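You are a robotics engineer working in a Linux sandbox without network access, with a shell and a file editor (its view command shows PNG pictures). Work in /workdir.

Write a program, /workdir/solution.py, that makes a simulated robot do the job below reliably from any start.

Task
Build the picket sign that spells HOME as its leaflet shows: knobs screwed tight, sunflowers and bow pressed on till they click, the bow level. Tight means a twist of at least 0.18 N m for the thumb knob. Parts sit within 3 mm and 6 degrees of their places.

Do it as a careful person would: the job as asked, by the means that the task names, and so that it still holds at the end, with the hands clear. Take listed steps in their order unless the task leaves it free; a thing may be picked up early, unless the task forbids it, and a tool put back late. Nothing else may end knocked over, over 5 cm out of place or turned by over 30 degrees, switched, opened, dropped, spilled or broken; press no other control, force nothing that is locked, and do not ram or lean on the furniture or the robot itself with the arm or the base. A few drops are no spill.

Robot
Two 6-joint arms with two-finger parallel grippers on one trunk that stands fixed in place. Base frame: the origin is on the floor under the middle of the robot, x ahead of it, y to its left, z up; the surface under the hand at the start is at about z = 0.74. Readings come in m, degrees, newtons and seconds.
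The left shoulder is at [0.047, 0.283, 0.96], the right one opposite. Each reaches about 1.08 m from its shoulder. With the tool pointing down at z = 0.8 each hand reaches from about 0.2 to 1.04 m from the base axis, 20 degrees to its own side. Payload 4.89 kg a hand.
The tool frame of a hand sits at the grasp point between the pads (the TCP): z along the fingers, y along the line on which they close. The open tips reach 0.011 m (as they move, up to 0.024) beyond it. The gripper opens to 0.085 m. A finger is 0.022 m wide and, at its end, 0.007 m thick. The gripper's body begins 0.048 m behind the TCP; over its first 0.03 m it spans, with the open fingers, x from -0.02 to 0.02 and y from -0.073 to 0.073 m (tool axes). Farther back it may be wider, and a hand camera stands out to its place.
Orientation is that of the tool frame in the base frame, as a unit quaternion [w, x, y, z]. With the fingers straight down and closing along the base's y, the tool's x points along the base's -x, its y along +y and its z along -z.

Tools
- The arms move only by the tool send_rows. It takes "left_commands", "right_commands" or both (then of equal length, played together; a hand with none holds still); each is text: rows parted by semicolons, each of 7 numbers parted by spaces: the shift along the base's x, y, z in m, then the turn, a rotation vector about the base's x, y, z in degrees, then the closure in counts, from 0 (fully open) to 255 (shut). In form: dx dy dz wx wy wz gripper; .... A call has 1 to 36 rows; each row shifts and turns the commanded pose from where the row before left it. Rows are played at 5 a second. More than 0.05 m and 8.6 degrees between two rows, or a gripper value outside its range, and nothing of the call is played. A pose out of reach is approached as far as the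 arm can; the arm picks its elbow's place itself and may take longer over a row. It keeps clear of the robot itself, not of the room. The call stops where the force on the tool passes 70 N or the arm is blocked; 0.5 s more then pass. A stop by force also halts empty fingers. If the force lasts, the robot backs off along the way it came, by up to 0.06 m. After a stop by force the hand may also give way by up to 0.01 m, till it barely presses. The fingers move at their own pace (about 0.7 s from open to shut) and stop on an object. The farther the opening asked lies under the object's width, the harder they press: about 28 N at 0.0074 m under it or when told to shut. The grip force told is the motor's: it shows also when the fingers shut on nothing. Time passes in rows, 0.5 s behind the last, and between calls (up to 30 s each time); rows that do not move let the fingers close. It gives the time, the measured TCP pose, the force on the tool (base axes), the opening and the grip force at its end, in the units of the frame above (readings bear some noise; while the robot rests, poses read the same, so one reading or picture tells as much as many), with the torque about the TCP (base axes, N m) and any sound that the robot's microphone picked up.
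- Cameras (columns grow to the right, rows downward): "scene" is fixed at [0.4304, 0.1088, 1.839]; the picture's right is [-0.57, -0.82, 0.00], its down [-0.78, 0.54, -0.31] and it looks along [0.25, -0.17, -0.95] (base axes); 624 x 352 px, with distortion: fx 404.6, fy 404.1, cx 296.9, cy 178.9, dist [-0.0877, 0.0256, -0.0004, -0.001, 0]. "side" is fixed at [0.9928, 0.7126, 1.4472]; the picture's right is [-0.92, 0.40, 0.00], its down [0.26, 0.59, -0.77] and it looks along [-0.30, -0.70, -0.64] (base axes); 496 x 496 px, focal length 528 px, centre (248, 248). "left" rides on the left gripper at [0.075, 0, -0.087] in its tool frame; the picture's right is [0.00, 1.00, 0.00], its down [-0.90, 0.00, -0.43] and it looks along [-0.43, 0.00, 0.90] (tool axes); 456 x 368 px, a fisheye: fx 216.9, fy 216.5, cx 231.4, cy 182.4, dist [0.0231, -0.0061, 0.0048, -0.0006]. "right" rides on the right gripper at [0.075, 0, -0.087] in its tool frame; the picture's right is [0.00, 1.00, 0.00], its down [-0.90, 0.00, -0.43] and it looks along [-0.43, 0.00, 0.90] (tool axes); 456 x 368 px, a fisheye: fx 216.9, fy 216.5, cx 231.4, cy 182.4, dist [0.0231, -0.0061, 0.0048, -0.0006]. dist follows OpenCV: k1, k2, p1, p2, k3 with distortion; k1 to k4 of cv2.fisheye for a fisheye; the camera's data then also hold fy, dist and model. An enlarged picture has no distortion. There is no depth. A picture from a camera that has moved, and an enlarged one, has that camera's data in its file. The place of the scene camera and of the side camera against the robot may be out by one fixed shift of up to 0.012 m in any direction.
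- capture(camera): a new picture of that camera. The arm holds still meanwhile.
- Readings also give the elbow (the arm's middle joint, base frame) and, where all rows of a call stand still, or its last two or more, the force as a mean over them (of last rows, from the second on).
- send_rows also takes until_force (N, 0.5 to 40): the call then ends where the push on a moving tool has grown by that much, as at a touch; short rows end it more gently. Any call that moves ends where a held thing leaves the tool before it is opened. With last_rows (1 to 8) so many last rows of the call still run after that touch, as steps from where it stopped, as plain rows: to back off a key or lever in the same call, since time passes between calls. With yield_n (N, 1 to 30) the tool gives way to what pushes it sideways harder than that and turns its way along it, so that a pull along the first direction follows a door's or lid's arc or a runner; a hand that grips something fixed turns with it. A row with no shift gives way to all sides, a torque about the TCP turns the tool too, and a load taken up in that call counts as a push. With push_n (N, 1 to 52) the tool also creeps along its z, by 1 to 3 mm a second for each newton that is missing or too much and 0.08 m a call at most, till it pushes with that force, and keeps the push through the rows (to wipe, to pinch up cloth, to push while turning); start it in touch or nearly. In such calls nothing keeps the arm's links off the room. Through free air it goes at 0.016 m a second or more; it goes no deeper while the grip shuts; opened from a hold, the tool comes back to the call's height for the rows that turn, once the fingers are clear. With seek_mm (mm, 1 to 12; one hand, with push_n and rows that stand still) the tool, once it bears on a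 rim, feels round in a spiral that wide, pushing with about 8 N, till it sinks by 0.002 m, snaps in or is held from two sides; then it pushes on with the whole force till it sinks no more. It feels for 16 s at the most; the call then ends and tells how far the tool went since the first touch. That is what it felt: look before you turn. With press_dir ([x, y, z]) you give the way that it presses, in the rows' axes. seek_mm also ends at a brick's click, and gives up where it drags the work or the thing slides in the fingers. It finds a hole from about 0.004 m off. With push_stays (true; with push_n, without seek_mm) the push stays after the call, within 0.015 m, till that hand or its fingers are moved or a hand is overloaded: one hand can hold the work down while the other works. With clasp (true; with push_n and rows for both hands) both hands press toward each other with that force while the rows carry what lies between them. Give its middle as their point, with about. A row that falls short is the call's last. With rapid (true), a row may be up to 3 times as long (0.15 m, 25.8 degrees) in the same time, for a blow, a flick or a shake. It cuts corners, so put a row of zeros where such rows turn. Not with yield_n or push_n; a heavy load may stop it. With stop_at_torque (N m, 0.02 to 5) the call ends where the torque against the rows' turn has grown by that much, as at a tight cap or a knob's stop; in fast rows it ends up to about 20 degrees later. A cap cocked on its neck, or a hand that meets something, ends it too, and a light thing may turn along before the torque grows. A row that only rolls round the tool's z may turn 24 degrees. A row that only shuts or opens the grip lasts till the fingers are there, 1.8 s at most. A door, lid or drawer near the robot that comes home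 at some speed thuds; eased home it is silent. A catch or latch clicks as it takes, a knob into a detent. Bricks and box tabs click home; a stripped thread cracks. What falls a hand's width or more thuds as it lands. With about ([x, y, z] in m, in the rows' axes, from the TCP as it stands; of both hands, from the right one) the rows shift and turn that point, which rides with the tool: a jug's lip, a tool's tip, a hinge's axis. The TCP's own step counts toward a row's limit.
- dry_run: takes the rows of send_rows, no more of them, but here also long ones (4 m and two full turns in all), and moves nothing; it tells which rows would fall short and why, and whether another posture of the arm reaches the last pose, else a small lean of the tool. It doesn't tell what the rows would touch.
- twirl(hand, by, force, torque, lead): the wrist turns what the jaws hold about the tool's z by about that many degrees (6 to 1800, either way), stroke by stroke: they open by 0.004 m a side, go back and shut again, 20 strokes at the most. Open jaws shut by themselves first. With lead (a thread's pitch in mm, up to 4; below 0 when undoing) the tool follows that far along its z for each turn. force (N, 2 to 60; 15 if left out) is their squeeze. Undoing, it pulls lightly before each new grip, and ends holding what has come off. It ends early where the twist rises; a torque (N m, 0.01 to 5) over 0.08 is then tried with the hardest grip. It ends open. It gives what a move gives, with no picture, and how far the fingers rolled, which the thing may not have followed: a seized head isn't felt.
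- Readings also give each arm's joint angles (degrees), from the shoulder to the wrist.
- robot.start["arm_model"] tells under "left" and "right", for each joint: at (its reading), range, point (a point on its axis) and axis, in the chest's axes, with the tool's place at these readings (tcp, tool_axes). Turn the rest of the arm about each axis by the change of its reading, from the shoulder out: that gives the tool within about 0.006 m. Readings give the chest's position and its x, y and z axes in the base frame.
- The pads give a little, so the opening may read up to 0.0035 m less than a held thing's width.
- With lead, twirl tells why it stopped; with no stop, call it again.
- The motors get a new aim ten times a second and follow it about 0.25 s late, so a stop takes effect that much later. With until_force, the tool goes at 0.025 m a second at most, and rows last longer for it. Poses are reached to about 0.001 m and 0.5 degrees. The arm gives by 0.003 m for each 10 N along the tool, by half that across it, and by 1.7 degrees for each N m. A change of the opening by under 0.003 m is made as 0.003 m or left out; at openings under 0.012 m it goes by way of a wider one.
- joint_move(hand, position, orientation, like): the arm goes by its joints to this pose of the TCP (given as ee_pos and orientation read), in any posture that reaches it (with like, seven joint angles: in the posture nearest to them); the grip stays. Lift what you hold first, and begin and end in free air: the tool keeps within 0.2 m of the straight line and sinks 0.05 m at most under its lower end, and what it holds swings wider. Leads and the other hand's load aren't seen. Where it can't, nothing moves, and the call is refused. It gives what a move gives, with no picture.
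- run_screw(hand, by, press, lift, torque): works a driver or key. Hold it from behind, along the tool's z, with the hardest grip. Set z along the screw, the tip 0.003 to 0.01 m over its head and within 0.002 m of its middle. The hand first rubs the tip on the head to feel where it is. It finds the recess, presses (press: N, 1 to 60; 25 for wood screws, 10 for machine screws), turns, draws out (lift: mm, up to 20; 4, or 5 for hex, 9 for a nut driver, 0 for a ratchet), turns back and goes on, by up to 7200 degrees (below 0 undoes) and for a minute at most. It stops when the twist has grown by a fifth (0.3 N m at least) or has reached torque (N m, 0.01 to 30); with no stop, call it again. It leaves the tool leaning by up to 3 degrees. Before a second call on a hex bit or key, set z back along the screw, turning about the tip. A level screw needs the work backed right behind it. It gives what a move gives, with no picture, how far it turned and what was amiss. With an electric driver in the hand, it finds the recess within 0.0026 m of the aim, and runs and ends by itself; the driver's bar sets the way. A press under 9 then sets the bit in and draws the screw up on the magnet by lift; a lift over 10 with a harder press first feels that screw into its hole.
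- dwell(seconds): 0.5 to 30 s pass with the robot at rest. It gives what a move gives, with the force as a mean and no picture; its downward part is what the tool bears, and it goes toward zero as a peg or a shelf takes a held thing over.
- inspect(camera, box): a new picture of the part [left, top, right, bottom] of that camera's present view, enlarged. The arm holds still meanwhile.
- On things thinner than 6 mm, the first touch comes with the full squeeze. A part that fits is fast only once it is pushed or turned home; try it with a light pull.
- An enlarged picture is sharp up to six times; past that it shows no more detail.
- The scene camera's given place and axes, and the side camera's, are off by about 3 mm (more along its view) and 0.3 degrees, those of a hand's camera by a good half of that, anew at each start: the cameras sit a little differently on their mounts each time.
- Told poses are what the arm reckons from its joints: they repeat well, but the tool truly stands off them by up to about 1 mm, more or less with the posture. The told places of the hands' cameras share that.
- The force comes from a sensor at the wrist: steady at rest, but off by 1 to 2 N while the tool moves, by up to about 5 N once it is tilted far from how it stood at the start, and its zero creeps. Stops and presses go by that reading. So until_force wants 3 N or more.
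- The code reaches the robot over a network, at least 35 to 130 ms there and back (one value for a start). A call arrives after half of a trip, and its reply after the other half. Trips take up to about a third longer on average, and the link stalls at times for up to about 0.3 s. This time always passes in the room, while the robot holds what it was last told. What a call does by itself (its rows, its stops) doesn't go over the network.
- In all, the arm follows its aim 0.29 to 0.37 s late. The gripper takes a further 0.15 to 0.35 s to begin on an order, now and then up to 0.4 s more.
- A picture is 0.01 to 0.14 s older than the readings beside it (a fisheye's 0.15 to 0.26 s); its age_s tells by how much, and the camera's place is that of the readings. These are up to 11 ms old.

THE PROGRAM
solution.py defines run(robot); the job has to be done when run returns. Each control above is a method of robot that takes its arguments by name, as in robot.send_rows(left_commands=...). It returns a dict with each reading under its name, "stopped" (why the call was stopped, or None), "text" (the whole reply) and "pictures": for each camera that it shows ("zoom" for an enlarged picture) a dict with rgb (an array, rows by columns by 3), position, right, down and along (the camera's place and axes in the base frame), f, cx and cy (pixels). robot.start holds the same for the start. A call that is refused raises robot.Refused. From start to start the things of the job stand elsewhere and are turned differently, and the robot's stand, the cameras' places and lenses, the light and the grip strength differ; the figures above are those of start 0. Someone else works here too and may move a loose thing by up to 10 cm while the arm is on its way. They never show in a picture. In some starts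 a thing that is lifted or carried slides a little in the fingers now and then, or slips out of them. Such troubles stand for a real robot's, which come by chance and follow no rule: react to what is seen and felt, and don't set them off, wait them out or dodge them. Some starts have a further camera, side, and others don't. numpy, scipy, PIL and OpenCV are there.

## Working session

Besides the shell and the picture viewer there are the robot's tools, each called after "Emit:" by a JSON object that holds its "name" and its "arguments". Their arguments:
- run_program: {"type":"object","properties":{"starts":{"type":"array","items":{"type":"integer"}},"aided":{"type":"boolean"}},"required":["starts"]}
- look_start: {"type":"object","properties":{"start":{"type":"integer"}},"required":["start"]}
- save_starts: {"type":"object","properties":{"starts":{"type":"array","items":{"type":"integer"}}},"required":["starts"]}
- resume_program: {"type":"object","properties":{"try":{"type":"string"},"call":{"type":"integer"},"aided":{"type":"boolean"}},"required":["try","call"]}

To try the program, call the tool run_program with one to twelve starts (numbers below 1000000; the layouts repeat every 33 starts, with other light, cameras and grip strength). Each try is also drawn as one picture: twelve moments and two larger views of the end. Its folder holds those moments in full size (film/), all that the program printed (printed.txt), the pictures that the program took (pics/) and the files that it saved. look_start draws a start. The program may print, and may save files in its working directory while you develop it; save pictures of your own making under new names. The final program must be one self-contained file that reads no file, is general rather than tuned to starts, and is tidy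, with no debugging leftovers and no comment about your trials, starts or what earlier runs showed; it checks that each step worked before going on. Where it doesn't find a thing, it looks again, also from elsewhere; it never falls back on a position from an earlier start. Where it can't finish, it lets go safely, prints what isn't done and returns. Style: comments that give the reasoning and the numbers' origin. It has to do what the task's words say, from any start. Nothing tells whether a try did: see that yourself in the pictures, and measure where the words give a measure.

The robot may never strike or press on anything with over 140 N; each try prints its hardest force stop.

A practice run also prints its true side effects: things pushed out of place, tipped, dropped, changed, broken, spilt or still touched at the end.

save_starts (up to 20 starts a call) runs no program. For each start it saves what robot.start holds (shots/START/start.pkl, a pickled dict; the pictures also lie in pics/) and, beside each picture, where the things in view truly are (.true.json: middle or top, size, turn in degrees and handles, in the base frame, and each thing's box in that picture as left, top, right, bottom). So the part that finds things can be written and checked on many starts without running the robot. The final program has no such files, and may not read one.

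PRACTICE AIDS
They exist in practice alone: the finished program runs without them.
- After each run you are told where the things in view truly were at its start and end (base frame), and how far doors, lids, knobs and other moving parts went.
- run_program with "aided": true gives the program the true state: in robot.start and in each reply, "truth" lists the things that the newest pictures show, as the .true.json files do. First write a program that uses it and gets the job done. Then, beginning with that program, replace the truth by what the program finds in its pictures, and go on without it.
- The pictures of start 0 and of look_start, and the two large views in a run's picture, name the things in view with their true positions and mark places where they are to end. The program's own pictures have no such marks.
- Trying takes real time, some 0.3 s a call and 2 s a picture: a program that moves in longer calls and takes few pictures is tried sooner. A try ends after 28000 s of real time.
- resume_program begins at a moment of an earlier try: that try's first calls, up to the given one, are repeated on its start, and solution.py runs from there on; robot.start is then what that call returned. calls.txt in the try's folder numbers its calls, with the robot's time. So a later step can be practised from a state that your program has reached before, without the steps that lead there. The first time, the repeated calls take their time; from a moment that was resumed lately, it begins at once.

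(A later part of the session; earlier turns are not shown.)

```bash
cd /workdir && cat src/60_scene.py
```

```text
# ---------------------------------------------------------------- what lies where

WIDE = (12, 9, 6, 4, 3, 2, 2, 1.4, 1, 1)  # search widths (mm) from a rough guess
CLOSE = (3, 2, 1.4, 1, 1)  # and from a good one
FINE = (1.4, 1, 0.7, 0.5, 0.5)  # and in a close-up
FLAT = (15, 15, 6, 0.2, 0.2, 20)  # spreads of a part that lies flat
FREE = (15, 15, 15, 25, 25, 20)  # of one that leans on something
UPRIGHT = (8, 8, 1, 0.2, 0.2, 20)  # of a small one whose height is known
LEANING = (5, 5, 5, 15, 15, 15)  # of a small one whose lean is roughly known
STILL = (0.1,) * 6  # and of one whose pose is only to be tested

# Leans from which the search for a large part's pose starts, its spreads, and by how much it must
# fit better than the pose before. A rail's roll shows faintly: a false one gains up to 0.1.
LEANS = [([(10, 0, 0), (0, 10, 0)], FREE, 0.05)]
RAIL_LEANS = [([(10, 0, 0)], FREE[:4] + (0.5, 20), 0.05), ([(0, 25, 0)], FREE[:4] + (3, 20), 0.15)]
HALF_ROLL = rot([180, 0, 0])
LONG_AXES = {'white picket': [0], 'green picket': [0], 'rail': [1], 'plaque': [0, 1]}  # to roll on
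# Turns from which the search for a small part's pose starts; knobs and sunflowers rest at about 50.
ROUND_TUMBLES = [rot(rot_z(turn)[0] * lean)
                 for lean, step in ((20, 90), (50, 45), (90, 45), (165, 90))
                 for turn in range(0, 360, step)]
BOW_TUMBLES = [rot([pitch, 0, 0]) @ rot([0, roll, 0])
               for pitch in (-15, 0, 15) for roll in range(-135, 181, 45)]


class Unfinished(Exception):
    """The job can't go on; the text says why."""


def coverage(view, part, others=()):
    """The share of the part's place in a picture that has the part's colours."""
    points = carry(part.pose, part.model.inner)
    pixels = view.project(points)
    seen = view.inside(pixels) & ~view.blocked(points, view.gripper + list(others))
    if np.count_nonzero(seen) < 20:
        return 0.0
    columns, rows = np.round(pixels[seen]).astype(int).T
    classes = colour_classes(view.paint[rows, columns])
    return float(np.any([classes[name] for name in FOOTPRINTS[part.kind][0]], 0).mean())


def bore_evidence(views, pose):
    """From -1 to 1: whether a hole shows under a small part, in the pictures that face its foot.

    A hole has under a fifth of its rim's brightness; the bow's tartan keeps over half in green.
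    """
    foot, votes = pose @ frame(axes=HALF_ROLL), []
    for view in views:
        if angle(foot[:3, 2], view.eye - foot[:3, 3]) < 70:
            fit = fit_pose(BORE, foot, [view], (1.4, 1, 0.7), (1, 1) + STILL[2:])
            rings = carry(fit.pose, [ring(1.6, 0), ring(4.4, 0)])
            hole, rim = np.median(view.colours(view.project(rings))[..., 1], axis=1)
            note('        bore %.2f %.2f' % (fit.share, hole / rim), level=2)  #DEV
            votes += [1 if fit.share > 0.6 and hole < 0.45 * rim else -1] if fit.count else []
    return np.mean(votes) if votes else 0.0


def face_colours(views, pose, height, half=24):
    """A plaque's face as the pictures show it, at a millimetre a cell."""
    steps = np.arange(-half, half + 1)
    points = carry(pose, grid(steps, steps, height) * MM)
    return np.mean([cv2.remap(view.paint, view.project(points).astype(np.float32), None,
                              cv2.INTER_LINEAR) for view in views], 0)


def lacks_boss(views, pose):
    """Whether a picket shows its back. The bare boss on its face differs from the paint round it
    by 0.15 or more in chroma, even in glare."""
    rings = carry(pose, [ring(3, BOSS_TOP), ring(20, PLANK)])
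    hues = [np.median(chroma(view.colours(view.project(rings))), axis=2).T for view in views]
    return np.median([np.linalg.norm(boss - beside) for boss, beside in hues]) < 0.07


def read_plaque(views, pose):
    """Which plaque this is and which way is up: the name and the pose turned to match."""
    if np.mean(colour_classes(face_colours(views, pose, 14, 22))['black']) > 0.9:  # its back
        return 'plaque', pose @ frame(14 * MM * UP, HALF_ROLL)
    turns = [pose @ frame(axes=rot_z(turn)) for turn in (0, 90, 180, 270)]
    leafy = colour_classes(face_colours(views, pose, 22))
    if np.mean(leafy['leaf'] | leafy['green']) > 0.25:
        # The post is bare wood, redder by about 0.4 than the leaves at the other three places.
        spot = frame((POST_X * MM, 0, 0))
        redness = [face_colours(views, turned @ spot, POST_SHOULDER, 4)[..., 0].mean()
                   for turned in turns]
        note('      wreath', np.array(redness))  #DEV
        second, best = np.argsort(redness)[-2:]
        return 'wreath' if redness[best] > redness[second] + 0.1 else 'plaque', turns[best]
    scores = {}
    for letter, corners in LETTERS.items():
        stencil = np.zeros((43, 43), np.float32)
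        cv2.fillPoly(stencil, [np.round((np.array(corners)[:, ::-1] + 21) * 2).astype(np.int32)], 1,
                     shift=1)
        for index, turned in enumerate(turns):
            face = face_colours(views, turned, 16)[..., 2]
            scores[letter, index] = cv2.matchTemplate(face, stencil, cv2.TM_CCOEFF_NORMED).max()
    letter, index = max(scores, key=scores.get)
    note('      letters', {l: round(float(max(v for k, v in scores.items() if k[0] == l)), 2) for l in LETTERS})  #DEV
    return (letter, turns[index]) if scores[letter, index] > 0.5 else ('plaque', pose)


class Scene:
    """The robot's picture of the table, and the looking and travelling that keep it true."""

    def __init__(self, robot):
        self.robot = robot
        self.arms = [Arm(robot, 'left'), Arm(robot, 'right')]
        self.room, self.back = None, None
        self.loose, self.mounted = [], []
        self.beds = []  # the kind and the pose of each part as it was first seen

    def parts_but(self, part):
        """All the other parts, those of the sign first."""
        return [other for other in [self.back] + self.mounted + self.loose if other is not part]

    def others(self, part):
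        """The bodies of everything but this part."""
        return [body for other in self.parts_but(part) for body in other.bodies]

    # ---- getting about

    @staticmethod
    def berth(arm):
        """Where an arm waits: drawn back, and as far to its side as the room allows."""
        return arm.nearest(frame([0.42, 0.52 * arm.sense, 1.02], DOWN))

    def park(self, arm):
        if np.linalg.norm((arm.pose - self.berth(arm))[:3, 3]) > 0.02:
            self.go(arm, self.berth(arm))

    @staticmethod
    def extent(arm, pose):
        """Points on the hand and on what it holds, with the tool at a pose."""
        held = [carry(pose @ arm.load.hold, arm.load.part.model.corners)] if arm.load else []
        return np.vstack([hand_at(pose, arm.opening)] + held)

    def off_leaflet(self, arm, pose):
        return clearance(self.extent(arm, pose), self.room.leaflet if self.room else [])

    def standoff(self, arm, pose, margin=0.02):
        """A pose to look from: this one, drawn back till it is in reach and off the leaflet."""
        pose = arm.nearest(pose)
        for _ in range(40):
            if self.off_leaflet(arm, pose) > margin:
                break
            pose = arm.nearest(shifted(pose, -0.01 * self.room.leaflet[0][1][:3, 0]))
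        return pose

    def go(self, arm, goal):
        """Up, across and down; round the leaflet's front if it is near.

        A part is carried low and slowly, 25 mm over the tallest thing, so that a fall does little.
        """
        held = arm.load and arm.load.part
        tops = [part.corners[:, 2].max() for part in self.loose + self.mounted if part is not held]
        tallest = max([FACE_Z + PEG_TOP * MM] + tops)
        hanging = max(pose[2, 3] - self.extent(arm, pose)[:, 2].min()
                      for pose in arm.path(arm.pose, goal, 1)[::3] + [goal])
        height = tallest + hanging + (0.025 if held else 0.04)
        start, end = (arm.nearest(shifted(pose, UP * max(0, height - pose[2, 3])))
                      for pose in (arm.pose, goal))
        route = [start, end]
        if min(self.off_leaflet(arm, pose) for pose in arm.path(start, end, 0.02)) < 0.012:
            foot = self.room.leaflet[0][1]
            # 0.13 m in front of the foot, the hand and its camera can spin freely.
            route[1:1] = [arm.nearest(shifted(pose, -foot[:3, 0] * max(
                0, carry(inverse(foot), pose[:3, 3])[0] + 0.13))) for pose in (start, end)]
        stopped = arm.move(*route, goal, step=0.03 if arm.load else 0.045)
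        if LEFT_THE_TOOL in stopped:  # late news of a part that is already known to be gone
            self.go(arm, goal)
        elif stopped:
            raise Unfinished(f'the {arm.side} arm met something on its way')

    def other(self, arm):
        return self.arms[arm is self.arms[0]]

    def travel(self, arm, goal):
        """Bring one arm to a pose, with the other one out of its way unless it offers a part."""
        if not self.other(arm).load:
            self.park(self.other(arm))
        self.go(arm, goal)

    def arm_for(self, part):
        return self.arms[int(part.middle[1] < self.back.pose[1, 3])]

    # ---- finding the parts

    def sweep(self, x, spin):
        """Whole pictures from along the table, each arm taking its half."""
        views = []
        for arm in self.arms:
            own = []
            for out in np.array([0.08, 0.27, 0.46]) * arm.sense - 0.04:
                self.travel(arm, arm.nearest(frame([x, out, 1.03], rot_z(spin * arm.sense) @ DOWN)))
                own.append(arm.picture())
                if self.room is None:
                    arm.bound = max(arm.bound, Room(own).bound(arm.sense))
            views += own
        return views

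    def survey(self):
        """Find the fixed things and all parts that aren't mounted yet."""
        views = []
        for attempt in range(3):
            # First from over the middle; then from the near edge, where the floor is no backdrop.
            near = self.room.table[:, 0].min() if self.room else 0.45
            views += self.sweep(*[(0.72, 90), (near + 0.05, 0), (near + 0.2, 0)][attempt])
            if self.room is None:
                room = Room(views)
                if room.board is None or (not room.leaflet and attempt < 2):
                    continue
                self.room = room
                for arm in self.arms:
                    arm.bound = room.bound(arm.sense)
            missing = self.take_stock(views)
            if not missing:
                return
        if self.back is None:
            raise Unfinished("the sign's back wasn't found")
        # What isn't on the table may have fallen onto the sign.
        for arm, kind in itertools.product(self.arms, missing):
            part = Part(kind, shifted(self.back.pose, [0, 0.07 * arm.sense, 0]))
            if (sum(other.kind == kind for other in self.loose + self.mounted) < KIT[kind]
                    and self.refind(part, self.overlook(arm, part))):
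                self.loose.append(part)

    def take_stock(self, views):
        """List the loose parts; returns the kinds of which some are missing."""
        plan = Plan(views, self.room.table.min(0), self.room.table.max(0), 0.002, room=self.room)
        known = self.mounted + [self.back] if self.back else []
        for part in known:
            plan.open &= ~plan.area(part.surround(0.004))
        self.loose, missing = [], []
        for kind, count in KIT.items():
            count -= sum(part.kind == kind for part in known)
            matches = plan.search(FOOTPRINTS[kind], count) if count else []
            if len(matches) < count:
                missing.append(kind)
            note('  stock', kind, [(round(float(s), 2), (p[:2] * 1000).round().tolist(), float(h)) for s, p, h in matches])  #DEV
            for _, place, turn in matches:
                part = Part(kind, frame(place - UP * TOPS[kind] * MM, rot_z(turn)))
                if kind == 'back':
                    self.back = part
                else:
                    self.loose.append(part)
        return missing

    # ---- keeping track of the sign

    def calibrate(self, arm):
        """Fit the camera's mount and the back's pose to views from all round the back."""
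        for _ in range(3):
            views = []
            bearing = arm.posture(frame(self.back.middle, DOWN)).bearing
            for spin, pitch in ((0, 0), (75, 0), (150, 0), (0, 20), (-75, 0), (-150, 0)):
                axes = rot_z(spin + bearing) @ rot([0, pitch, 0]) @ DOWN
                pose = frame(self.back.middle - 0.13 * axes[:, 2], axes)
                self.travel(arm, self.standoff(arm, pose))
                views.append(arm.picture(self.back.surround(0.01)))
            pose = fit_pose(BACK, self.back.pose, views, WIDE[:5], FLAT).pose
            mount, pose = fit_mount(BACK, pose, views, FACE_Z)
            shares = [fit_pose(BACK, pose, [view], (1,), STILL).share for view in views]
            note('calibrated', arm.side, mount[:3, 3] * 1000, rotvec(mount[:3, :3]), show(pose), np.array(shares))  #DEV
            if min(shares) > 0.4 * max(shares) > 0.12:  # it lay still for all of them
                break
            self.find_sign(arm)
        else:
            raise Unfinished("the sign's back couldn't be measured")
        # The brass hanger marks the sign's top: it is yellower than the board on the other side.
        ends = alike(pose, BARE_PLAQUE)
        blues = [np.mean([view.paint[tuple(np.round(pixel[::-1]).astype(int))][1] for view in views
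                          for pixel in view.project(carry(end, HANGER)) if view.inside(pixel)])
                 for end in ends]
        note('    hanger', np.array(blues))  #DEV
        arm.mount, self.back.pose = mount, ends[int(np.argmin(blues))]

    def move_sign(self, pose):
        self.back.pose = frame(np.r_[pose[:2, 3], FACE_Z], rot_z(heading(pose)))
        for part in self.mounted:
            part.pose = self.back.pose @ part.seat

    def fit_sign(self, views, guess):
        self.move_sign(guess)
        riders = [(part.model, part.pose, self.others(part))
                  for part in self.mounted if part.model in (PICKET, RAIL)]
        return fit_pose(BACK, guess, views, (3, 2, 2, 1.4, 1.4), (3, 3, 0.1, 0.02, 0.02, 1.5),
                        self.others(self.back), riders=riders)

    def search_sign(self, views, near):
        """The best fit round some poses. A wide search would take a shadow's edge for the back's,
        so several narrow ones are made."""
        steps = itertools.product((-5, 0, 5), (-5, 0, 5), (-2.5, 0, 2.5))
        fit = max((self.fit_sign(views, pose @ frame((x * MM, y * MM, 0), rot_z(turn)))
                   for (x, y, turn), pose in itertools.product(steps, near)),
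                  key=lambda fit: fit.share)
        note('    sign search', (fit.pose - near[0])[:3, 3] * 1000, 'turn %.2f' % (heading(fit.pose) - heading(near[0])), 'share %.2f' % fit.share, fit.count)  #DEV
        return fit

    def follow_sign(self, views):
        """Keep track of the sign, which slides a little as it is worked on; False if it is gone."""
        before = self.back.pose
        fit = self.fit_sign(views, before)
        note('    sign', [v.number for v in views], (fit.pose - before)[:3, 3] * 1000, 'turn %.2f' % (heading(fit.pose) - heading(before)), 'share %.2f' % fit.share, fit.count)  #DEV
        if fit.share < 0.38:
            fit = self.search_sign(views, [before])
        self.move_sign(fit.pose if fit.share > 0.3 else before)
        return fit.share > 0.3

    def find_sign(self, arm):
        """Search for the sign from three sides, as someone may have moved it by up to 0.1 m."""
        views, before = [], self.back.pose
        for offset in ([0, 0.12, 0.22], [0.1, 0, 0.22], [0, -0.12, 0.22]):
            self.travel(arm, self.standoff(arm, frame(before[:3, 3] + offset, DOWN)))
            views.append(arm.picture())
        plan = Plan(views, before[:2, 3] - 0.28, before[:2, 3] + 0.28, 0.002, room=self.room)
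        for part in self.loose:
            if not (arm.load and arm.load.part is part):
                plan.open &= ~plan.area(part.corners, 0.003)
        corners = np.vstack([part.corners for part in [self.back] + self.mounted])
        corners = carry(inverse(before), corners)[:, :2] / MM
        footprint = (SIGN_COLOURS, [corners[ConvexHull(corners).vertices]],
                     heading(before) + np.arange(-90, 90, 2), 0.3)
        found = [frame(place, rot_z(turn)) for _, place, turn in plan.search(footprint, 1)]
        note('    FIND SIGN', [show(pose) for pose in found])  #DEV
        fit = self.search_sign(views, found + [before])
        self.move_sign(fit.pose if fit.share > 0.2 else before)
        if fit.share <= 0.2:
            raise Unfinished("the sign isn't to be seen")

    # ---- measuring a loose part

    def overlook(self, arm, part, spin=0):
        """A whole picture from over a part, with the fingers spread out of the way."""
        arm.aim_jaws(FULL_OPENING)
        self.travel(arm, self.standoff(arm, frame(part.middle + 0.16 * UP, rot_z(spin) @ DOWN)))
        return arm.picture()

    def refind(self, part, view):
        """Search a wide picture for a part, which someone may have moved by up to 0.1 m. Returns
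        the match's score, or 0."""
        half = 0.115 + part.model.radius
        patch = [view], part.middle[:2] - half, part.middle[:2] + half, 0.0015
        sign, known = [self.back] + self.mounted, self.parts_but(part)
        plan = Plan(*patch, FACE_Z, self.room)
        plan.explain(known, view.eye)
        matches = [match + (part.kind,) for match in plan.search(FOOTPRINTS[part.kind], 1)]
        if part.kind == 'plaque':  # on the sign its black plate is lost among the shadows
            plan = Plan(*patch, FACE_Z + 0.03, self.room)
            plan.open &= plan.area(np.vstack([other.corners for other in sign]))
            for other in known:
                if other.kind == 'plaque':
                    plan.open &= ~plan.area(other.corners, -0.008)
            matches += plan.faces()
        note('    refind', [(round(float(s), 2), ((p - part.middle)[:2] * 1000).round().tolist(), float(h), n) for s, p, h, n in sorted(matches, key=lambda m: -m[0])[:2]])  #DEV
        if not matches:
            return 0.0
        score, place, turn, part.name = max(matches, key=lambda match: match[0])
        place += (place - view.eye) * (FACE_Z - place[2]) / (place - view.eye)[2]
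        part.pose = frame(place - UP * TOPS[part.kind] * MM, rot_z(turn))
        return score

    def locate(self, part, arm, spin=0):
        """Measure a loose part from three sides; gives the pictures, or None if it is gone."""
        wide, before = self.overlook(arm, part, spin), Part(part.kind, part.pose, part.name)
        match, small, fit = self.refind(part, wide), part.kind in TUMBLING, None
        if small and not match:
            return None
        views, height = [wide], max(0.1, part.model.radius)
        margin = 0.05 if not match else 0.025 if self.on_sign(part) else 0.012
        for offset in ([-0.04, 0.06 * arm.sense, height], [0.04, -0.06 * arm.sense, height]):
            pose = frame(part.middle + rot_z(spin) @ offset, rot_z(spin) @ DOWN)
            self.travel(arm, self.standoff(arm, pose))
            views.append(arm.picture(part.surround(margin)))
        if match:
            fit = self.tumbled_pose(part, views) if small else self.lying_pose(part, views)
            part.pose = fit.pose
        # A large part's footprint scores about 0.85 where it lies flat, under 0.7 on its edge.
        doubtful = not small and match < 0.72 and (not fit or self.judge(part)(fit) < 0.5)
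        found = doubtful and self.try_edges(part, views, fit, before) or match
        there = found and all(self.shows(view, part) for view in views[1:])
        note('  located', part.name, show(part.pose), 'share %.2f' % fit_pose(part.model, part.pose, views, (1,), STILL, self.others(part)).share, 'views', views[0].number, '' if there else 'NOT THERE')  #DEV
        return views if there else None

    def lying_pose(self, part, views):
        """The pose of a picket, a rail or a plaque, which is read on the way."""
        fit = self.best_pose(part, views, self.first_guesses(part, views[0]))
        if part.kind == 'plaque':
            part.name, part.pose = read_plaque(views[1:], fit.pose)
            fit = self.best_pose(part, views, [part.pose])
        elif part.model is PICKET and lacks_boss(views, fit.pose):
            fit = self.best_pose(part, views, [fit.pose @ frame(PLANK * MM * UP, HALF_ROLL)])
        return fit

    def try_edges(self, part, views, lying, before):
        """Whether a large part on its edge suits the pictures better than its lying fit does.

        A plaque can't be read then, so it keeps the name that it had before. If it was put down on
        its edge, that pose is favoured, since its two faces are hard to tell apart from above.
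        """
        volume, others = Volume(views, part, self.parts_but(part)), self.others(part)

        def rating(fit):
            return self.judge(part)(fit) + 0.6 * volume.score(fit.pose)

        options = [(max(0.3, rating(lying) + 0.1 if lying else 0), part.name, part.pose)]
        part.name = before.name
        turns = [rot_z(spin) @ rot(roll * axis) for axis in np.eye(3)[LONG_AXES[part.kind]]
                 for spin in range(0, 360, 10 if part.kind == 'plaque' else 3)
                 for roll in (-90, -65, 65, 90)]
        starts = sorted((volume.best_place(part.model, turn) for turn in turns), key=volume.score)
        for start in starts[-24:] + [before.pose]:
            fit = fit_pose(part.model, start, views, WIDE[1:], (8, 8, 8, 12, 12, 12), others)
            # A rail's faces are alike, so one that leans over the other way is among the rest.
            if STEEP < tilt(fit.pose) < (100 if part.kind == 'rail' else 180):
                options.append((rating(fit) + 0.1 * (start is before.pose), part.name, fit.pose))
        best = max(options, key=lambda option: option[0])
        note('    EDGE? bar %.2f' % options[0][0], ['%.2f %s' % (o[0], show(o[2])) for o in sorted(options[1:], key=lambda o: -o[0])[:2]])  #DEV
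        _, part.name, part.pose = best
        return best is not options[0]

    def on_sign(self, part):
        return within(carry(self.back.pose, PANEL.corners)[:, :2], part.corners).any()

    def first_guesses(self, part, view):
        """Poses that fit the colour match. It knows neither the height nor a plaque's way up, and
        may take a picket's ends for each other."""
        ray = (view.eye - part.middle) / (view.eye - part.middle)[2]
        heights = (0, 0.014, 0.028, 0.042) if self.on_sign(part) else (0,)
        turns = {'plaque': (0, 90), 'rail': (0,)}.get(part.kind, (0, 180))
        return [shifted(part.pose, ray * height) @ frame(axes=rot_z(turn))
                for height in heights for turn in turns]

    def shows(self, view, part):
        """Whether the part's colours and edges are where it is believed to be."""
        others = self.others(part)
        covered = coverage(view, part, others)
        share = fit_pose(part.model, part.pose, [view], (1.4,), STILL, others).share
        note('      shows', view.number, 'covered %.2f share %.2f' % (covered, share))  #DEV
        return covered > 0.15 and share > 0.22

    def judge(self, part):
        """A function that rates fits of this part. A pose inside something else hides its own
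        outline, so few points make a poor fit, and so does sinking in."""
        model, others = part.model, self.others(part)

        def merit(fit):
            corners = carry(fit.pose, model.corners)
            sunk = -min(self.room.over_ground(corners), clearance(corners, others) + 2 * MM) / MM
            return fit.share * min(1.0, fit.count / 120) - 0.03 * max(0.0, sunk - 1.5)

        return merit

    def best_pose(self, part, views, guesses):
        """The part's pose: flat, unless a leaning one fits clearly better."""
        model, others, merit = part.model, self.others(part), self.judge(part)
        middle = frame(model.middle)

        def flat_from(guess, reaches):
            up = np.copysign(UP, guess[2, 2])
            level = frame(guess[:3, 3], rot(swing(guess[:3, 2], up)) @ guess[:3, :3])
            return fit_pose(model, level, views, reaches, FLAT, others)

        best = max((flat_from(guess, WIDE) for guess in guesses), key=merit)
        if merit(best) < 0.66:  # the wide search may have taken a shadow's edge for the part's
            beside = [flat_from(shifted(best.pose, step), WIDE[3:]) for step in ring(7, 0, count=8)]
            note('      beside %.2f %.2f' % (merit(best), max(map(merit, beside))))  #DEV
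            best = max([best] + beside, key=lambda fit: merit(fit) + 0.1 * (fit is best))
        for leans, spread, lead in RAIL_LEANS if part.kind == 'rail' else LEANS:
            starts = [best.pose @ middle @ frame(axes=rot(sense * np.array(lean))) @ inverse(middle)
                      for lean in leans for sense in (1, -1)]
            free = max((fit_pose(model, start, views, WIDE, spread, others)
                        for start in guesses + starts), key=merit)
            best = max(best, flat_from(free.pose, WIDE[3:]), key=merit)
            note('      flat %.2f' % merit(best), show(best.pose), 'free %.2f' % merit(free), show(free.pose))  #DEV
            if tilt(free.pose) > 1.5 and merit(free) > merit(best) + lead:
                best = free
        return best

    def resting_poses(self, part, view, turns):
        """Poses that fit a small part's colour match, turned so and resting on what is below."""
        model, ray = part.model, (view.eye - part.middle) / (view.eye - part.middle)[2]
        grounds = self.room.heights_near(part.middle)
        if self.on_sign(part):
            grounds += [FACE_Z + layers * PLANK * MM for layers in range(5)]
        for ground, turn in itertools.product(grounds, turns):
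            axes = part.pose[:3, :3] @ turn
            rise = ground - ((model.corners - model.middle) @ axes[2]).min() - part.middle[2]
            yield frame(part.middle + ray * rise, axes) @ frame(-model.middle)

    def tumbled_pose(self, part, views):
        """The pose of a small part, which may lie any way up.

        Its shadow is as large as itself, so the searches are narrow ones, from many starts.
        """
        model, others, merit = part.model, self.others(part), self.judge(part)

        def best_from(shifts):
            def starts(turns):
                return [shifted(pose, shift) for shift in shifts
                        for pose in self.resting_poses(part, views[0], turns)]

            upright = max((fit_pose(model, pose, views, WIDE[2:], UPRIGHT, others)
                           for pose in starts([np.eye(3)])), key=merit)
            fits = [fit_pose(model, pose, views, (6, 4, 3, 2, 2), LEANING, others)
                    for pose in starts(ROUND_TUMBLES if model.period == ROUND else BOW_TUMBLES)]
            # Upside down, a knob or the bow has much the same outline: only the hole tells.
            over = frame(model.middle, rot([0, 180, 0])) @ frame(-model.middle)
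            poses = [fit.pose for fit in sorted(fits, key=merit)[-4:]]
            fits = [upright] + [fit_pose(model, pose, views, CLOSE, LEANING, others)
                                for pose in poses + [poses[-1] @ over, upright.pose @ over]]
            note('      poses', ['%.2f@%.0f' % (merit(f) + 0.2 * bore_evidence(views[1:], f.pose) + 0.05 * (f is upright), tilt(f.pose)) for f in fits])  #DEV
            return max(fits, key=lambda fit: merit(fit) + 0.05 * (fit is upright)
                       + 0.2 * bore_evidence(views[1:], fit.pose))

        best = best_from([np.zeros(3)])
        if merit(best) < 0.66:  # the colour match may have been centred on one end of the part
            best = best_from([np.zeros(3), *ring(9, 0, count=6)])
        return best
```

```bash
cd /workdir && cat src/50_arm.py src/20_models.py src/05_dev.py
```

```text
# ---------------------------------------------------------------- one arm with its camera

DOWN = np.diag([-1.0, 1.0, -1.0])  # fingers down, closing along y, camera on the robot's side
FULL_OPENING = 0.085
LEFT_THE_TOOL = 'left the tool'  # the robot's words for a thing that has slipped out
LINK_ROOM = 0.07  # the wrist's housing stands about 0.06 m out from the forearm's line
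STRAIGHT = 0.9945  # the arm's stretch with the elbow still bent by 12 degrees

# stretch: 1 for a straight arm; bearing: the first joint's turn; twist: the last one's; out and
# low: how far to its side and how far down the forearm's end reaches.
Posture = collections.namedtuple('Posture', 'stretch bearing twist out low')


class Dropped(Exception):
    """The carried part has left the jaws."""


def lean_and_spin(axes):
    """A tool orientation as a lean (rotation vector) after a spin about the vertical."""
    lean = swing(-UP, axes[:, 2])
    return lean, heading(rot(lean).T @ axes @ DOWN)


def rows_through(poses):
    return [np.r_[b[:3, 3] - a[:3, 3], rotvec(b[:3, :3] @ a[:3, :3].T)]
            for a, b in zip(poses, poses[1:])]


class Arm:
    def __init__(self, robot, side):
        self.robot, self.side, self.sense = robot, side, 1 if side == 'left' else -1
        self.load, self.heard = None, ''
        start = robot.start
        self.read(start)
        self.closure = 0
        self.tint, self.level = None, 0  # the board's colour, and its brightness in a whole picture
        self.lens = start['pictures'][side]
        model = start['arm_model'][side]
        chest = frame(start['chest position'], np.array(start['chest axes']).T)
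        self.base = carry(chest, model['point'][0])
        axes = np.array([self.lens[name] for name in ('right', 'down', 'along')], float).T
        self.mount = inverse(self.pose) @ frame(self.lens['position'],
                                                Rotation.from_matrix(axes).as_matrix())
        # Till the room has been seen, no link goes farther out than the shoulder already stands.
        self.bound = self.sense * self.base[1] + LINK_ROOM

    def read(self, reply):
        w, x, y, z = reply[self.side + '_orientation']
        axes = Rotation.from_quat([x, y, z, w]).as_matrix()
        self.pose = frame(reply[self.side + '_ee_pos'], axes)
        self.force = np.array(reply.get(self.side + '_mean force', reply[self.side + '_ft_force']))
        self.heard += str(reply.get('heard') or '')
        self.torque = np.array(reply[self.side + '_ft_torque'])  #DEV
        self.opening = reply[self.side + '_width']
        self.reply = reply
        note('   ', self.side[0], reply['time_s'], (self.pose[:3, 3] * 1000).round(1), 'f', self.force.round(1), 'tq', self.torque, 'w', self.opening, extras(reply) or '', level=2)  #DEV
        return reply

    def posture(self, pose):
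        """The arm's shape with the tool at a pose.

        From the arm's model: 0.242 m from the wrist to the TCP, wrist links of 0.1 and 0.134 m,
        and 0.817 m of upper arm and forearm.
        """
        wrist = pose[:3, 3] - 0.242 * pose[:3, 2] - self.base
        aside = np.arcsin(min(1.0, 0.134 / np.hypot(*wrist[:2])))
        bearing = np.arctan2(wrist[1], wrist[0]) + self.sense * aside
        across = np.array([-np.sin(bearing), np.cos(bearing), 0.0])
        link = unit(np.cross(pose[:3, 2], across))
        span = wrist - 0.1 * link
        span -= across * (span @ across)
        return Posture(stretch=np.linalg.norm(span) / 0.817, bearing=np.degrees(bearing),
                       twist=np.degrees(np.arctan2(-link @ pose[:3, 1], -link @ pose[:3, 0])),
                       out=self.sense * (self.base + span)[1] + LINK_ROOM,
                       low=(self.base + span)[2] - LINK_ROOM)

    def reaches(self, pose, planning=True):
        """Within reach, with the wrist off its stops at 175 degrees and the forearm off the wall
        and the kit. A plan leaves a little to spare for the corrections that follow."""
        arm, used = self.posture(pose), not planning
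        return (0.25 < arm.stretch < STRAIGHT + 0.004 * used and abs(arm.twist) < 168 + 6 * used
                and arm.out <= self.bound + 0.003 * used and arm.low > TABLE_Z + 0.07 - 0.01 * used)

    def nearest(self, pose):
        """The pose, drawn in from the end of the arm's reach and from the wall as far as needed."""
        for _ in range(200):
            arm = self.posture(pose)
            if arm.stretch > STRAIGHT:
                pose = shifted(pose, -0.003 * rot_z(arm.bearing)[:, 0])
            elif arm.out > self.bound:
                pose = shifted(pose, [0, -0.003 * self.sense, 0])
            else:
                break
        return pose

    def path(self, start, goal, step=0.045):
        """Poses on the straight way, spinning the way round that the wrist's stops allow."""
        ends = []
        for pose in (start, goal):
            lean, spin = lean_and_spin(pose[:3, :3])
            arm = self.posture(pose)
            spin += 360 * round((arm.twist + arm.bearing - spin) / 360)
            ends.append(np.r_[pose[:3, 3], lean, spin])
        change = ends[1] - ends[0]
        turn = np.linalg.norm(change[3:6]) + abs(change[6])
        count = int(np.ceil(max(np.linalg.norm(change[:3]) / step, turn / 8.2, 1e-6)))
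        stations = ends[0] + change * np.linspace(0, 1, count + 1)[:, None]
        return [frame(s[:3], rot(s[3:6]) @ rot_z(s[6]) @ DOWN) for s in stations]

    def commands(self, rows):
        """Rows of six numbers with the present closure, as the robot takes them."""
        return {self.side + '_commands': '; '.join(
            ' '.join(f'{value:.5f}' for value in row) + f' {self.closure}' for row in rows)}

    def play(self, rows, **options):
        """Send rows; returns why they stopped, if so."""
        for first in range(0, len(rows), 36):
            self.read(self.robot.send_rows(**self.commands(rows[first:first + 36]), **options))
            stopped = self.reply['stopped'] or ''
            if 'out of reach' in self.reply['text']: note('    FELL SHORT', [l for l in self.reply['text'].split('\n') if 'out of reach' in l])  #DEV
            # Jaws that have shut by 5 mm more are empty, even before the robot says so.
            if self.load and (LEFT_THE_TOOL in stopped or self.opening < self.load.width - 0.005):
                raise Dropped
            if stopped:
                return stopped
        return ''

    def move(self, *goals, step=0.045, rest=2, **options):
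        """Go through poses; the still rows at the end let the arm and its pictures catch up."""
        rows = [row for start, goal in zip((self.pose,) + goals, goals)
                for row in rows_through(self.path(start, goal, step))]
        return self.play(rows + [np.zeros(6)] * rest, **options)

    def strides(self, *goals):
        """The same way in long rows, for a dry run."""
        legs = [self.path(start, goal, 1) for start, goal in zip((self.pose,) + goals, goals)]
        return [row for leg in legs for row in rows_through(leg[:-1:7] + leg[-1:])]

    def settle(self, goal):
        """The joints move in steps of about 1 mm at the tool, so try again if it lands far off."""
        for _ in range(4):
            self.move(goal, rest=1)
            if (np.linalg.norm((self.pose - goal)[:2, 3]) < 0.5 * MM
                    and np.linalg.norm(rotvec(self.pose[:3, :3] @ goal[:3, :3].T)) < 0.3):
                break

    def slide(self, shift, step=0.03, rest=0, **options):
        """Shift the commanded pose, so that a press keeps its force and the aim its correction."""
        count = max(1, int(np.ceil(np.linalg.norm(shift) / step)))
        row = np.r_[np.asarray(shift, float) / count, 0, 0, 0]
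        return self.play([row] * count + [np.zeros(6)] * rest, **options)

    def wait(self, rows, **options):
        return self.play([np.zeros(6)] * rows, **options)

    def aim_jaws(self, opening):
        self.closure = int(np.clip(round(255 * (1 - opening / FULL_OPENING)), 0, 255))

    def jaws(self, opening):
        self.aim_jaws(opening)
        self.wait(2)

    def picture(self, points=None):
        """A whole picture, or an enlarged one that takes in the points (six times at most)."""
        if points is None:
            shot = self.robot.capture(camera=self.side)['pictures'][self.side]
        else:
            whole = View(self.lens, self.pose, self.mount, self.opening)
            size = np.array(whole.rgb.shape[1::-1])
            # Beyond 150 px from the middle an undistorted picture would get too coarse.
            pixels = np.clip(whole.project(points), whole.centre - 150, whole.centre + 150)
            middle = (pixels.min(0) + pixels.max(0)) / 2
            half = max(np.ptp(pixels, axis=0).max() / 2, size[0] / 14)
            box = np.r_[np.maximum(middle - half, 0), np.minimum(middle + half, size - 1)]
            reply = self.robot.inspect(camera=self.side, box=[int(value) for value in box])
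            shot = reply['pictures']['zoom']
        view = View(shot, self.pose, self.mount, self.opening)
        self.tint = self.tint or board_tint(view)
        if points is None:
            view.paint, self.level = paint(view, self.tint, 0)
        else:  # with no board in view, a dark part may pass for it; shade takes a quarter at most
            view.paint = paint(view, self.tint, 0.75 * self.level)[0]
        if self.load:
            self.load.part.pose = self.load.pose
        view.load = self.load.part.bodies if self.load else []
        keep(self, shot, view)  #DEV
        return view


# ---------------------------------------------------------------- the kit
# Sizes are in mm, measured in close-up pictures of the parts. Each part's frame has its origin in
# the middle of its underside, z out of the sign's face and x toward the sign's top (the ring).

BRIGHT, DARK = np.ones(3) / 3 ** 0.5, -np.ones(3) / 3 ** 0.5


class Layer:
    """Shapes of one colour: solids (their joint silhouette counts) or flat outlines.

    shade is the colour step from outside to inside, or None where it has to be learnt from the
    picture. reach gives the search widths (mm) at which the layer is of use: small details need a
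    narrow search, and rough outlines would spoil one.
    """

    def __init__(self, shapes, shade=None, reach=(0, 99), weight=1.0, hidden_by=()):
        self.shapes, self.shade, self.reach = shapes, shade, np.array(reach) * MM
        self.weight, self.hidden_by = weight, hidden_by


class Model:
    """A part: its body, the layers by which it is seen, and the turn after which it repeats."""

    def __init__(self, solids, layers, period=360):
        self.solids, self.layers, self.period = solids, layers, period
        self.corners = np.vstack([solid.corners for solid in solids])
        self.middle = (self.corners.min(0) + self.corners.max(0)) / 2
        self.radius = np.linalg.norm(self.corners - self.middle, axis=1).max()
        spread, corners = np.random.default_rng(0), solids[0].corners
        pairs = corners[spread.integers(len(corners), size=(400, 2))]
        share = spread.random((400, 1))
        points = pairs[:, 0] * share + pairs[:, 1] * (1 - share)
        self.inner = 0.9 * points + 0.1 * corners.mean(0)  # points spread through its main solid

    def at(self, pose):
        return [(solid, pose) for solid in self.solids]


ROUND = 0  # the period of a part that looks the same at every turn

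# The back's origin lies on its face. The outer columns are threaded studs, the inner ones pegs.
ROWS = (-62.0, 62.0)
COLUMNS = (99.0, 33.0, -33.0, -99.0)
PEG_TOP = 26.0
PEGS = [turned([(2.95, 0), (2.95, PEG_TOP - 1.4), (1.9, PEG_TOP)], x, y, 16)
        for x in ROWS for y in COLUMNS]
PEG_ENDS = [ring(1.95, PEG_TOP, x, y, 16) for x in ROWS for y in COLUMNS]
PANEL = prism(oblong(-84.7, 84.7, -144.5, 144.5), -14, 0)
BACK = Model([PANEL] + PEGS, [Layer([PANEL], weight=0.5, hidden_by=PEGS), Layer(PEGS, reach=(0, 3)),
                              Layer(PEG_ENDS, reach=(0, 0.7))])
HANGER = ring(11.5, -7, 98)

PLANK = 9.0  # thickness of pickets and rails
BOSS_TOP = 16.0
PICKET_OUTLINE = [(-94.8, -25.9), (91.9, -25.9), (117.9, 0), (91.9, 25.9), (-94.8, 25.9)]
SLAT = prism(PICKET_OUTLINE, 0, PLANK)
BOSS = prism(oblong(-7.8, 7.8, -7.8, 7.8), PLANK, BOSS_TOP - 0.6)
PICKET = Model([SLAT, BOSS], [
    Layer([SLAT], weight=0.5), Layer([BOSS], reach=(0, 2), hidden_by=[SLAT]),
    Layer([ring(3.4, z, x) for x in ROWS for z in (0, PLANK)], DARK, (0, 3), 3, [SLAT])])

RAIL_OUTLINE = oblong(-12.9, 12.9, -134.9, 134.9)
BAR = prism(RAIL_OUTLINE, 0, PLANK)
RAIL = Model([BAR], [
    Layer([BAR], weight=0.5),
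    Layer([ring(3.4, z, 0, y) for y in COLUMNS for z in (0, PLANK)], DARK, (0, 3), 3, [BAR])], 180)

KNOB_SOLIDS = [turned([(9, 3), (13.6, 5.1), (13.6, 15.9), (9.7, 17.9)]), turned([(9, 0), (9, 3)])]
KNOB = Model(KNOB_SOLIDS, [Layer(KNOB_SOLIDS)], ROUND)

# The petals' jagged rim only gives the sunflower's rough place; its dark heart gives the exact one.
PETALS = turned([(15.5, 13), (16.5, 17.6)])
HEART = turned([(8.45, 17), (5.9, 19.9), (2, 21)])
STALK = turned([(9.2, 0), (9.2, 12)])
SUNFLOWER = Model([turned([(9.2, 11), (18.5, 15), (17, 19)]), HEART, STALK], [
    Layer([PETALS], reach=(2, 99), weight=0.3),
    Layer([HEART], reach=(0, 4), hidden_by=[turned([(17, 12), (17, 15)])]),
    Layer([STALK], reach=(0, 2), hidden_by=[turned([(19, 11), (19, 19)])])], ROUND)

PLATE_OUTLINE = oblong(-27.85, 27.85, -24.85, 24.85)
PLATE = prism(PLATE_OUTLINE, 0, 14)
LETTERS = {
    'H': [(21, 17), (21, 10), (3.5, 10), (3.5, -10), (21, -10), (21, -17), (-21, -17), (-21, -10),
          (-3.5, -10), (-3.5, 10), (-21, 10), (-21, 17)],
    'M': [(21, 17), (21, 10), (2.5, 0), (21, -10), (21, -17), (-21, -17), (-21, -10), (7, -10),
          (-11, 0), (7, 10), (-21, 10), (-21, 17)],
    'E': [(21, 17), (21, -14), (14, -14), (14, 10), (3.5, 10), (3.5, -9.5), (-3.5, -9.5),
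          (-3.5, 10), (-14, 10), (-14, -14), (-21, -14), (-21, 17)],
}
POST_X, POST_SHOULDER, POST_TOP = 18.0, 25.7, 32.0
GARLAND = turned([(23, 14), (23, 20), (19, 24)], -1)
POST = [turned([(5.95, POST_SHOULDER - 0.8), (5.95, POST_SHOULDER)], POST_X),
        turned([(2.85, POST_SHOULDER), (2.85, 30.5), (2.1, POST_TOP)], POST_X, count=16)]
WREATH = Model([PLATE, GARLAND] + POST,
               [Layer([PLATE], hidden_by=[GARLAND] + POST), Layer(POST, reach=(0, 2), weight=2)])
GARLAND_ARC = ring(1, 0)[2:-1, :2] / MM  # from above it is a ring with a gap where the post stands
GARLAND_FACE = np.vstack([22 * GARLAND_ARC, 10 * GARLAND_ARC[::-1]]) - (1, 0)
BARE_PLAQUE = Model([PLATE], [Layer([PLATE])], 180)


def letter_plaque(letter):
    face = Layer([outline(LETTERS[letter], 16.2)], BRIGHT, (0, 2), hidden_by=[PLATE])
    return Model([PLATE, prism(oblong(-21, 21, -17, 17), 14, 16)], [Layer([PLATE]), face],
                 180 if letter == 'H' else 360)


LOBE = [(2.8, 5), (7.4, 16.7), (7.3, 19.7), (5.9, 21.8), (3.6, 22.9)]
BOW_SOLIDS = [turned([(5.7, 0), (5.7, 11.7)])] + [
    prism([(flip * x, side * y) for x, y in LOBE for flip in (1, -1)], 0, 10.4) for side in (1, -1)]
BOW = Model(BOW_SOLIDS, [Layer(BOW_SOLIDS)], 180)

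# The mouth of the hole under a knob, a sunflower or the bow, in a frame turned upside down.
BORE = Model([STALK], [Layer([ring(3.2, 0)], DARK)])

MODELS = {'back': BACK, 'white picket': PICKET, 'green picket': PICKET, 'rail': RAIL, 'knob': KNOB,
          'sunflower': SUNFLOWER, 'plaque': BARE_PLAQUE, 'wreath': WREATH, 'bow': BOW,
          **{letter: letter_plaque(letter) for letter in LETTERS}}
import pickle, os, time, base64  #DEV
LOGS = {}  #DEV
SHOTS = []  #DEV
def note(*a, level=1):  #DEV
    import numpy as np  #DEV
    np.set_printoptions(precision=2, suppress=True, linewidth=250)  #DEV
    if not LOGS: LOGS.update({1: open('log.txt', 'w'), 2: open('full.txt', 'w')})  #DEV
    for k in range(level, 3): LOGS[k].write(' '.join(str(x) for x in a) + '\n'); LOGS[k].flush()  #DEV
def keep(arm, shot, view):  #DEV
    view.number = len(SHOTS); SHOTS.append(0)  #DEV
    pickle.dump(dict(shot={k: v for k, v in shot.items() if k != 'rgb'}, jpg=cv2.imencode('.png', shot['rgb'])[1].tobytes(), mount=arm.mount, opening=arm.opening, tool=arm.pose, tint=arm.tint, side=arm.side, time=arm.reply['time_s']), open('v%03d.pkl' % view.number, 'wb'))  #DEV
    note('    view', view.number, level=2)  #DEV
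def show(T): return '%s tilt %.1f head %.2f' % ((T[:3, 3] * 1000).round(1), tilt(T), heading(T))  #DEV
def extras(reply): return {k: v for k, v in reply.items() if not k.startswith(('left', 'right', 'chest', 'text', 'pictures', 'arm_model', 'time_s', 'truth')) and v is not None}  #DEV
class Counted:  #DEV
    def __init__(self, robot): self.r, self.start, self.Refused, self.n = robot, robot.start, robot.Refused, 0  #DEV
    def __getattr__(self, name):  #DEV
        def call(**k): self.n += 1; return getattr(self.r, name)(**k)  #DEV
        return call  #DEV
def checkpoint(job, name):  #DEV
    part = lambda p: dict(p.__dict__)  #DEV
    d = dict(n=job.robot.n, beds=job.beds, arms=[{k: (v if k != 'lens' else dict(v, rgb=v['rgb'].shape)) for k, v in a.__dict__.items() if k not in ('robot', 'reply')} for a in job.arms], room=dict(table=job.room.table, board=job.room.board, leaflet=[(s.corners, p) for s, p in job.room.leaflet]), back=part(job.back), loose=[part(p) for p in job.loose], mounted=[part(p) for p in job.mounted])  #DEV
    pickle.dump(d, open('state_%s.pkl' % name, 'wb')); note('checkpoint', name, 'call', d['n'])  #DEV
def restore(robot, blob, cls):  #DEV
    d = pickle.loads(base64.b64decode(blob)); job = cls.__new__(cls); job.robot = robot; robot.n = d['n']; job.beds = d.get('beds', [])  #DEV
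    def make(cls, fields): o = cls.__new__(cls); o.__dict__.update(fields); return o  #DEV
    def part(fields): p = Part(fields['kind'], fields['pose']); p.__dict__.update(fields); return p  #DEV
    job.arms = [make(Arm, dict({'level': 140, **a}, robot=robot, load=None, heard='', lens=dict(a['lens'], rgb=np.zeros(a['lens']['rgb'], np.uint8)))) for a in d['arms']]  #DEV
    for a in job.arms: a.read(robot.start)  #DEV
    job.room = make(Room, dict(d['room'], leaflet=[(Solid(c), p) for c, p in d['room']['leaflet']]))  #DEV
    job.back, job.loose, job.mounted = part(d['back']), [part(p) for p in d['loose']], [part(p) for p in d['mounted']]  #DEV
    return job  #DEV
STATE = None  #DEV
```

```bash
cd /workdir && cat dev/off.py && cat /tmp/t9.py && cat dev/brief.sh && cat dev/x_slips.py && cat dev/pics.py
```

```text
# offline: whole program + helpers; job(run,'09') rebuilds the Job of a checkpoint without a robot
import glob,json,sys,time,pickle,base64
exec(''.join(open(f).read() for f in sorted(glob.glob(__import__('os').environ.get('SRC','/workdir/src')+'/*.py'))))
_t=open('/workdir/dev/vis.py').read().split('\n'); exec('\n'.join(_t[2:]))
def note(*a,level=1):
    if level==1 and VERB: print(*a)
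VERB=True
class _R:
    n=0; Refused=KeyError
    def dry_run(s,**k): return {'text':''}
    def __init__(s): s.start=pickle.load(open('/workdir/shots/0/start.pkl','rb'))
def job(run,name):
    v=VERB; j=restore(_R(),base64.b64encode(open('/workdir/runs/%s/state_%s.pkl'%(run,name),'rb').read()),Job); return j
_lv=lv
def lv(run,n):
    v=_lv(run,n); v.load=[]; return v
exec(open('/workdir/dev/off.py').read())
def tell(p): return p.grasp and (p.arm.side, p.grasp.name, p.grasp.pitch, round(float(p.cost), 1), show(p.goal))
def go(state,run,n,at,kind):
    j=job(*state); name,spot=leaflet_steps()[int(state[1])]; part=j.next_part(name,j.place_of(spot))
    if at: part.pose=frame(at+[BOARD_Z])
    vs=[lv(run,k) for k in (n,n+1,n+2)]
    arm=j.arm_for(part); j.overlook=lambda *a: vs[0]; j.travel=lambda *a: 0; it=iter(vs[1:]); arm.picture=lambda *a: next(it)
    j.locate(part,arm)
    for g in j.arms:
        t=time.time(); print([tell(p) for p in j.plan_handover(part,g,j.place_of(spot))], time.time()-t)
go(('044_start178','03'),'044_start178',140,[.637,-.17],'green picket')
VERB=False
for s in (165,168,172,175,178,181):
    j=job('044_start%d'%s,'00'); name,spot=leaflet_steps()[0]; part=j.next_part(name,j.place_of(spot))
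    for y in (0.1,0.3):
        part.pose=frame([j.back.pose[0,3]-0.05,j.back.pose[1,3]+y,0.80 if y<.2 else 0.785],HALF_ROLL)
        print(s,y,[[round(float(p.cost),1) for p in j.plan_handover(part,g,j.place_of(spot))] for g in j.arms])
for d in /workdir/runs/$1*; do echo "== $(basename $d) drops $(grep -c DROPPED $d/log.txt)"; grep -v "shows\|flat \|beside\|refind\|refit\|in hand\|sign \[\|host\|check\|stock\|calib\|hanger\|gripped\|down:\|letters\|poses\|twirl\|press:.*\(snap\|click\)\|wreath \[\|TEST\|EDGE\|SLID\|rehearsal" $d/log.txt | awk -v min=${2:-3} 'function out(){if(n>min)print s; n=0} /^STEP/{out(); s=$2" "$3": ";next} /located/{match($0,/tilt [0-9.]+/); s=s sprintf("L%d%s ",substr($0,RSTART+5,RLENGTH-5),($0~/NOT THERE/?"?":"")); n++; next} /plan/{s=s substr($2,1,3) " "; next} {s=s $1 " "} END{out()}' | cut -c1-${3:-330}; done


# practice only: let parts go at random moments of a carry
_play, _take, _S = Arm.play, Job.take, dict(left=None, rng=None, n=collections.Counter())
def take(self, part, plan, views):
    if _S['rng'] is None: _S['rng'] = np.random.default_rng(int(abs(self.back.pose[0, 3]) * 1e7))
    k, rng = len(self.mounted), _S['rng']
    chance = (0.75 if part.kind not in ('knob', 'sunflower') else 0.4) * 0.3 ** _S['n'][k]
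    _S['left'] = int(rng.integers(4, 40)) if rng.random() < chance else None
    _S['k'] = k
    return _take(self, part, plan, views)
def play(self, rows, **options):
    if self.load and _S['left'] is not None and 'push_n' not in options:
        if _S['left'] < len(rows):
            at, _S['left'] = _S['left'], None
            if self.load.pose[2, 3] < 0.80 and rows[at][2] < 0 and rows[at][2] > -0.0035: return _play(self, rows, **options)
            _S['n'][_S['k']] += 1
            first = max(0, at - 30)
            if first: _play(self, rows[:first], **options)
            text = self.commands(rows[first:at])[self.side + '_commands']
            self.aim_jaws(self.load.width + 0.003)
            more = self.commands(list(rows[at:at + 4]) + [np.zeros(6)])[self.side + '_commands']
            note('    TEST DROP')
            self.read(self.robot.send_rows(**{self.side + '_commands': '; '.join(t for t in (text, more) if t)}, **options))
            raise Dropped
        _S['left'] -= len(rows)
    return _play(self, rows, **options)
Job.take, Arm.play = take, play
exec(open('/workdir/dev/off.py').read())
ims=[]
for a in sys.argv[1:]:
    run,ns=a.split(':')
    for n in ns.split(','):
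        v=lv(run,int(n)); im=cv2.resize(v.rgb.astype(np.uint8)[:,:,::-1],(400,400)).copy(); cv2.putText(im,run[4:]+':'+n,(4,16),0,0.5,(255,0,255),1); ims.append(im)
while len(ims)%4: ims.append(ims[0]*0)
cv2.imwrite('/workdir/dev/t.png',np.vstack([np.hstack(ims[i:i+4]) for i in range(0,len(ims),4)]))
```

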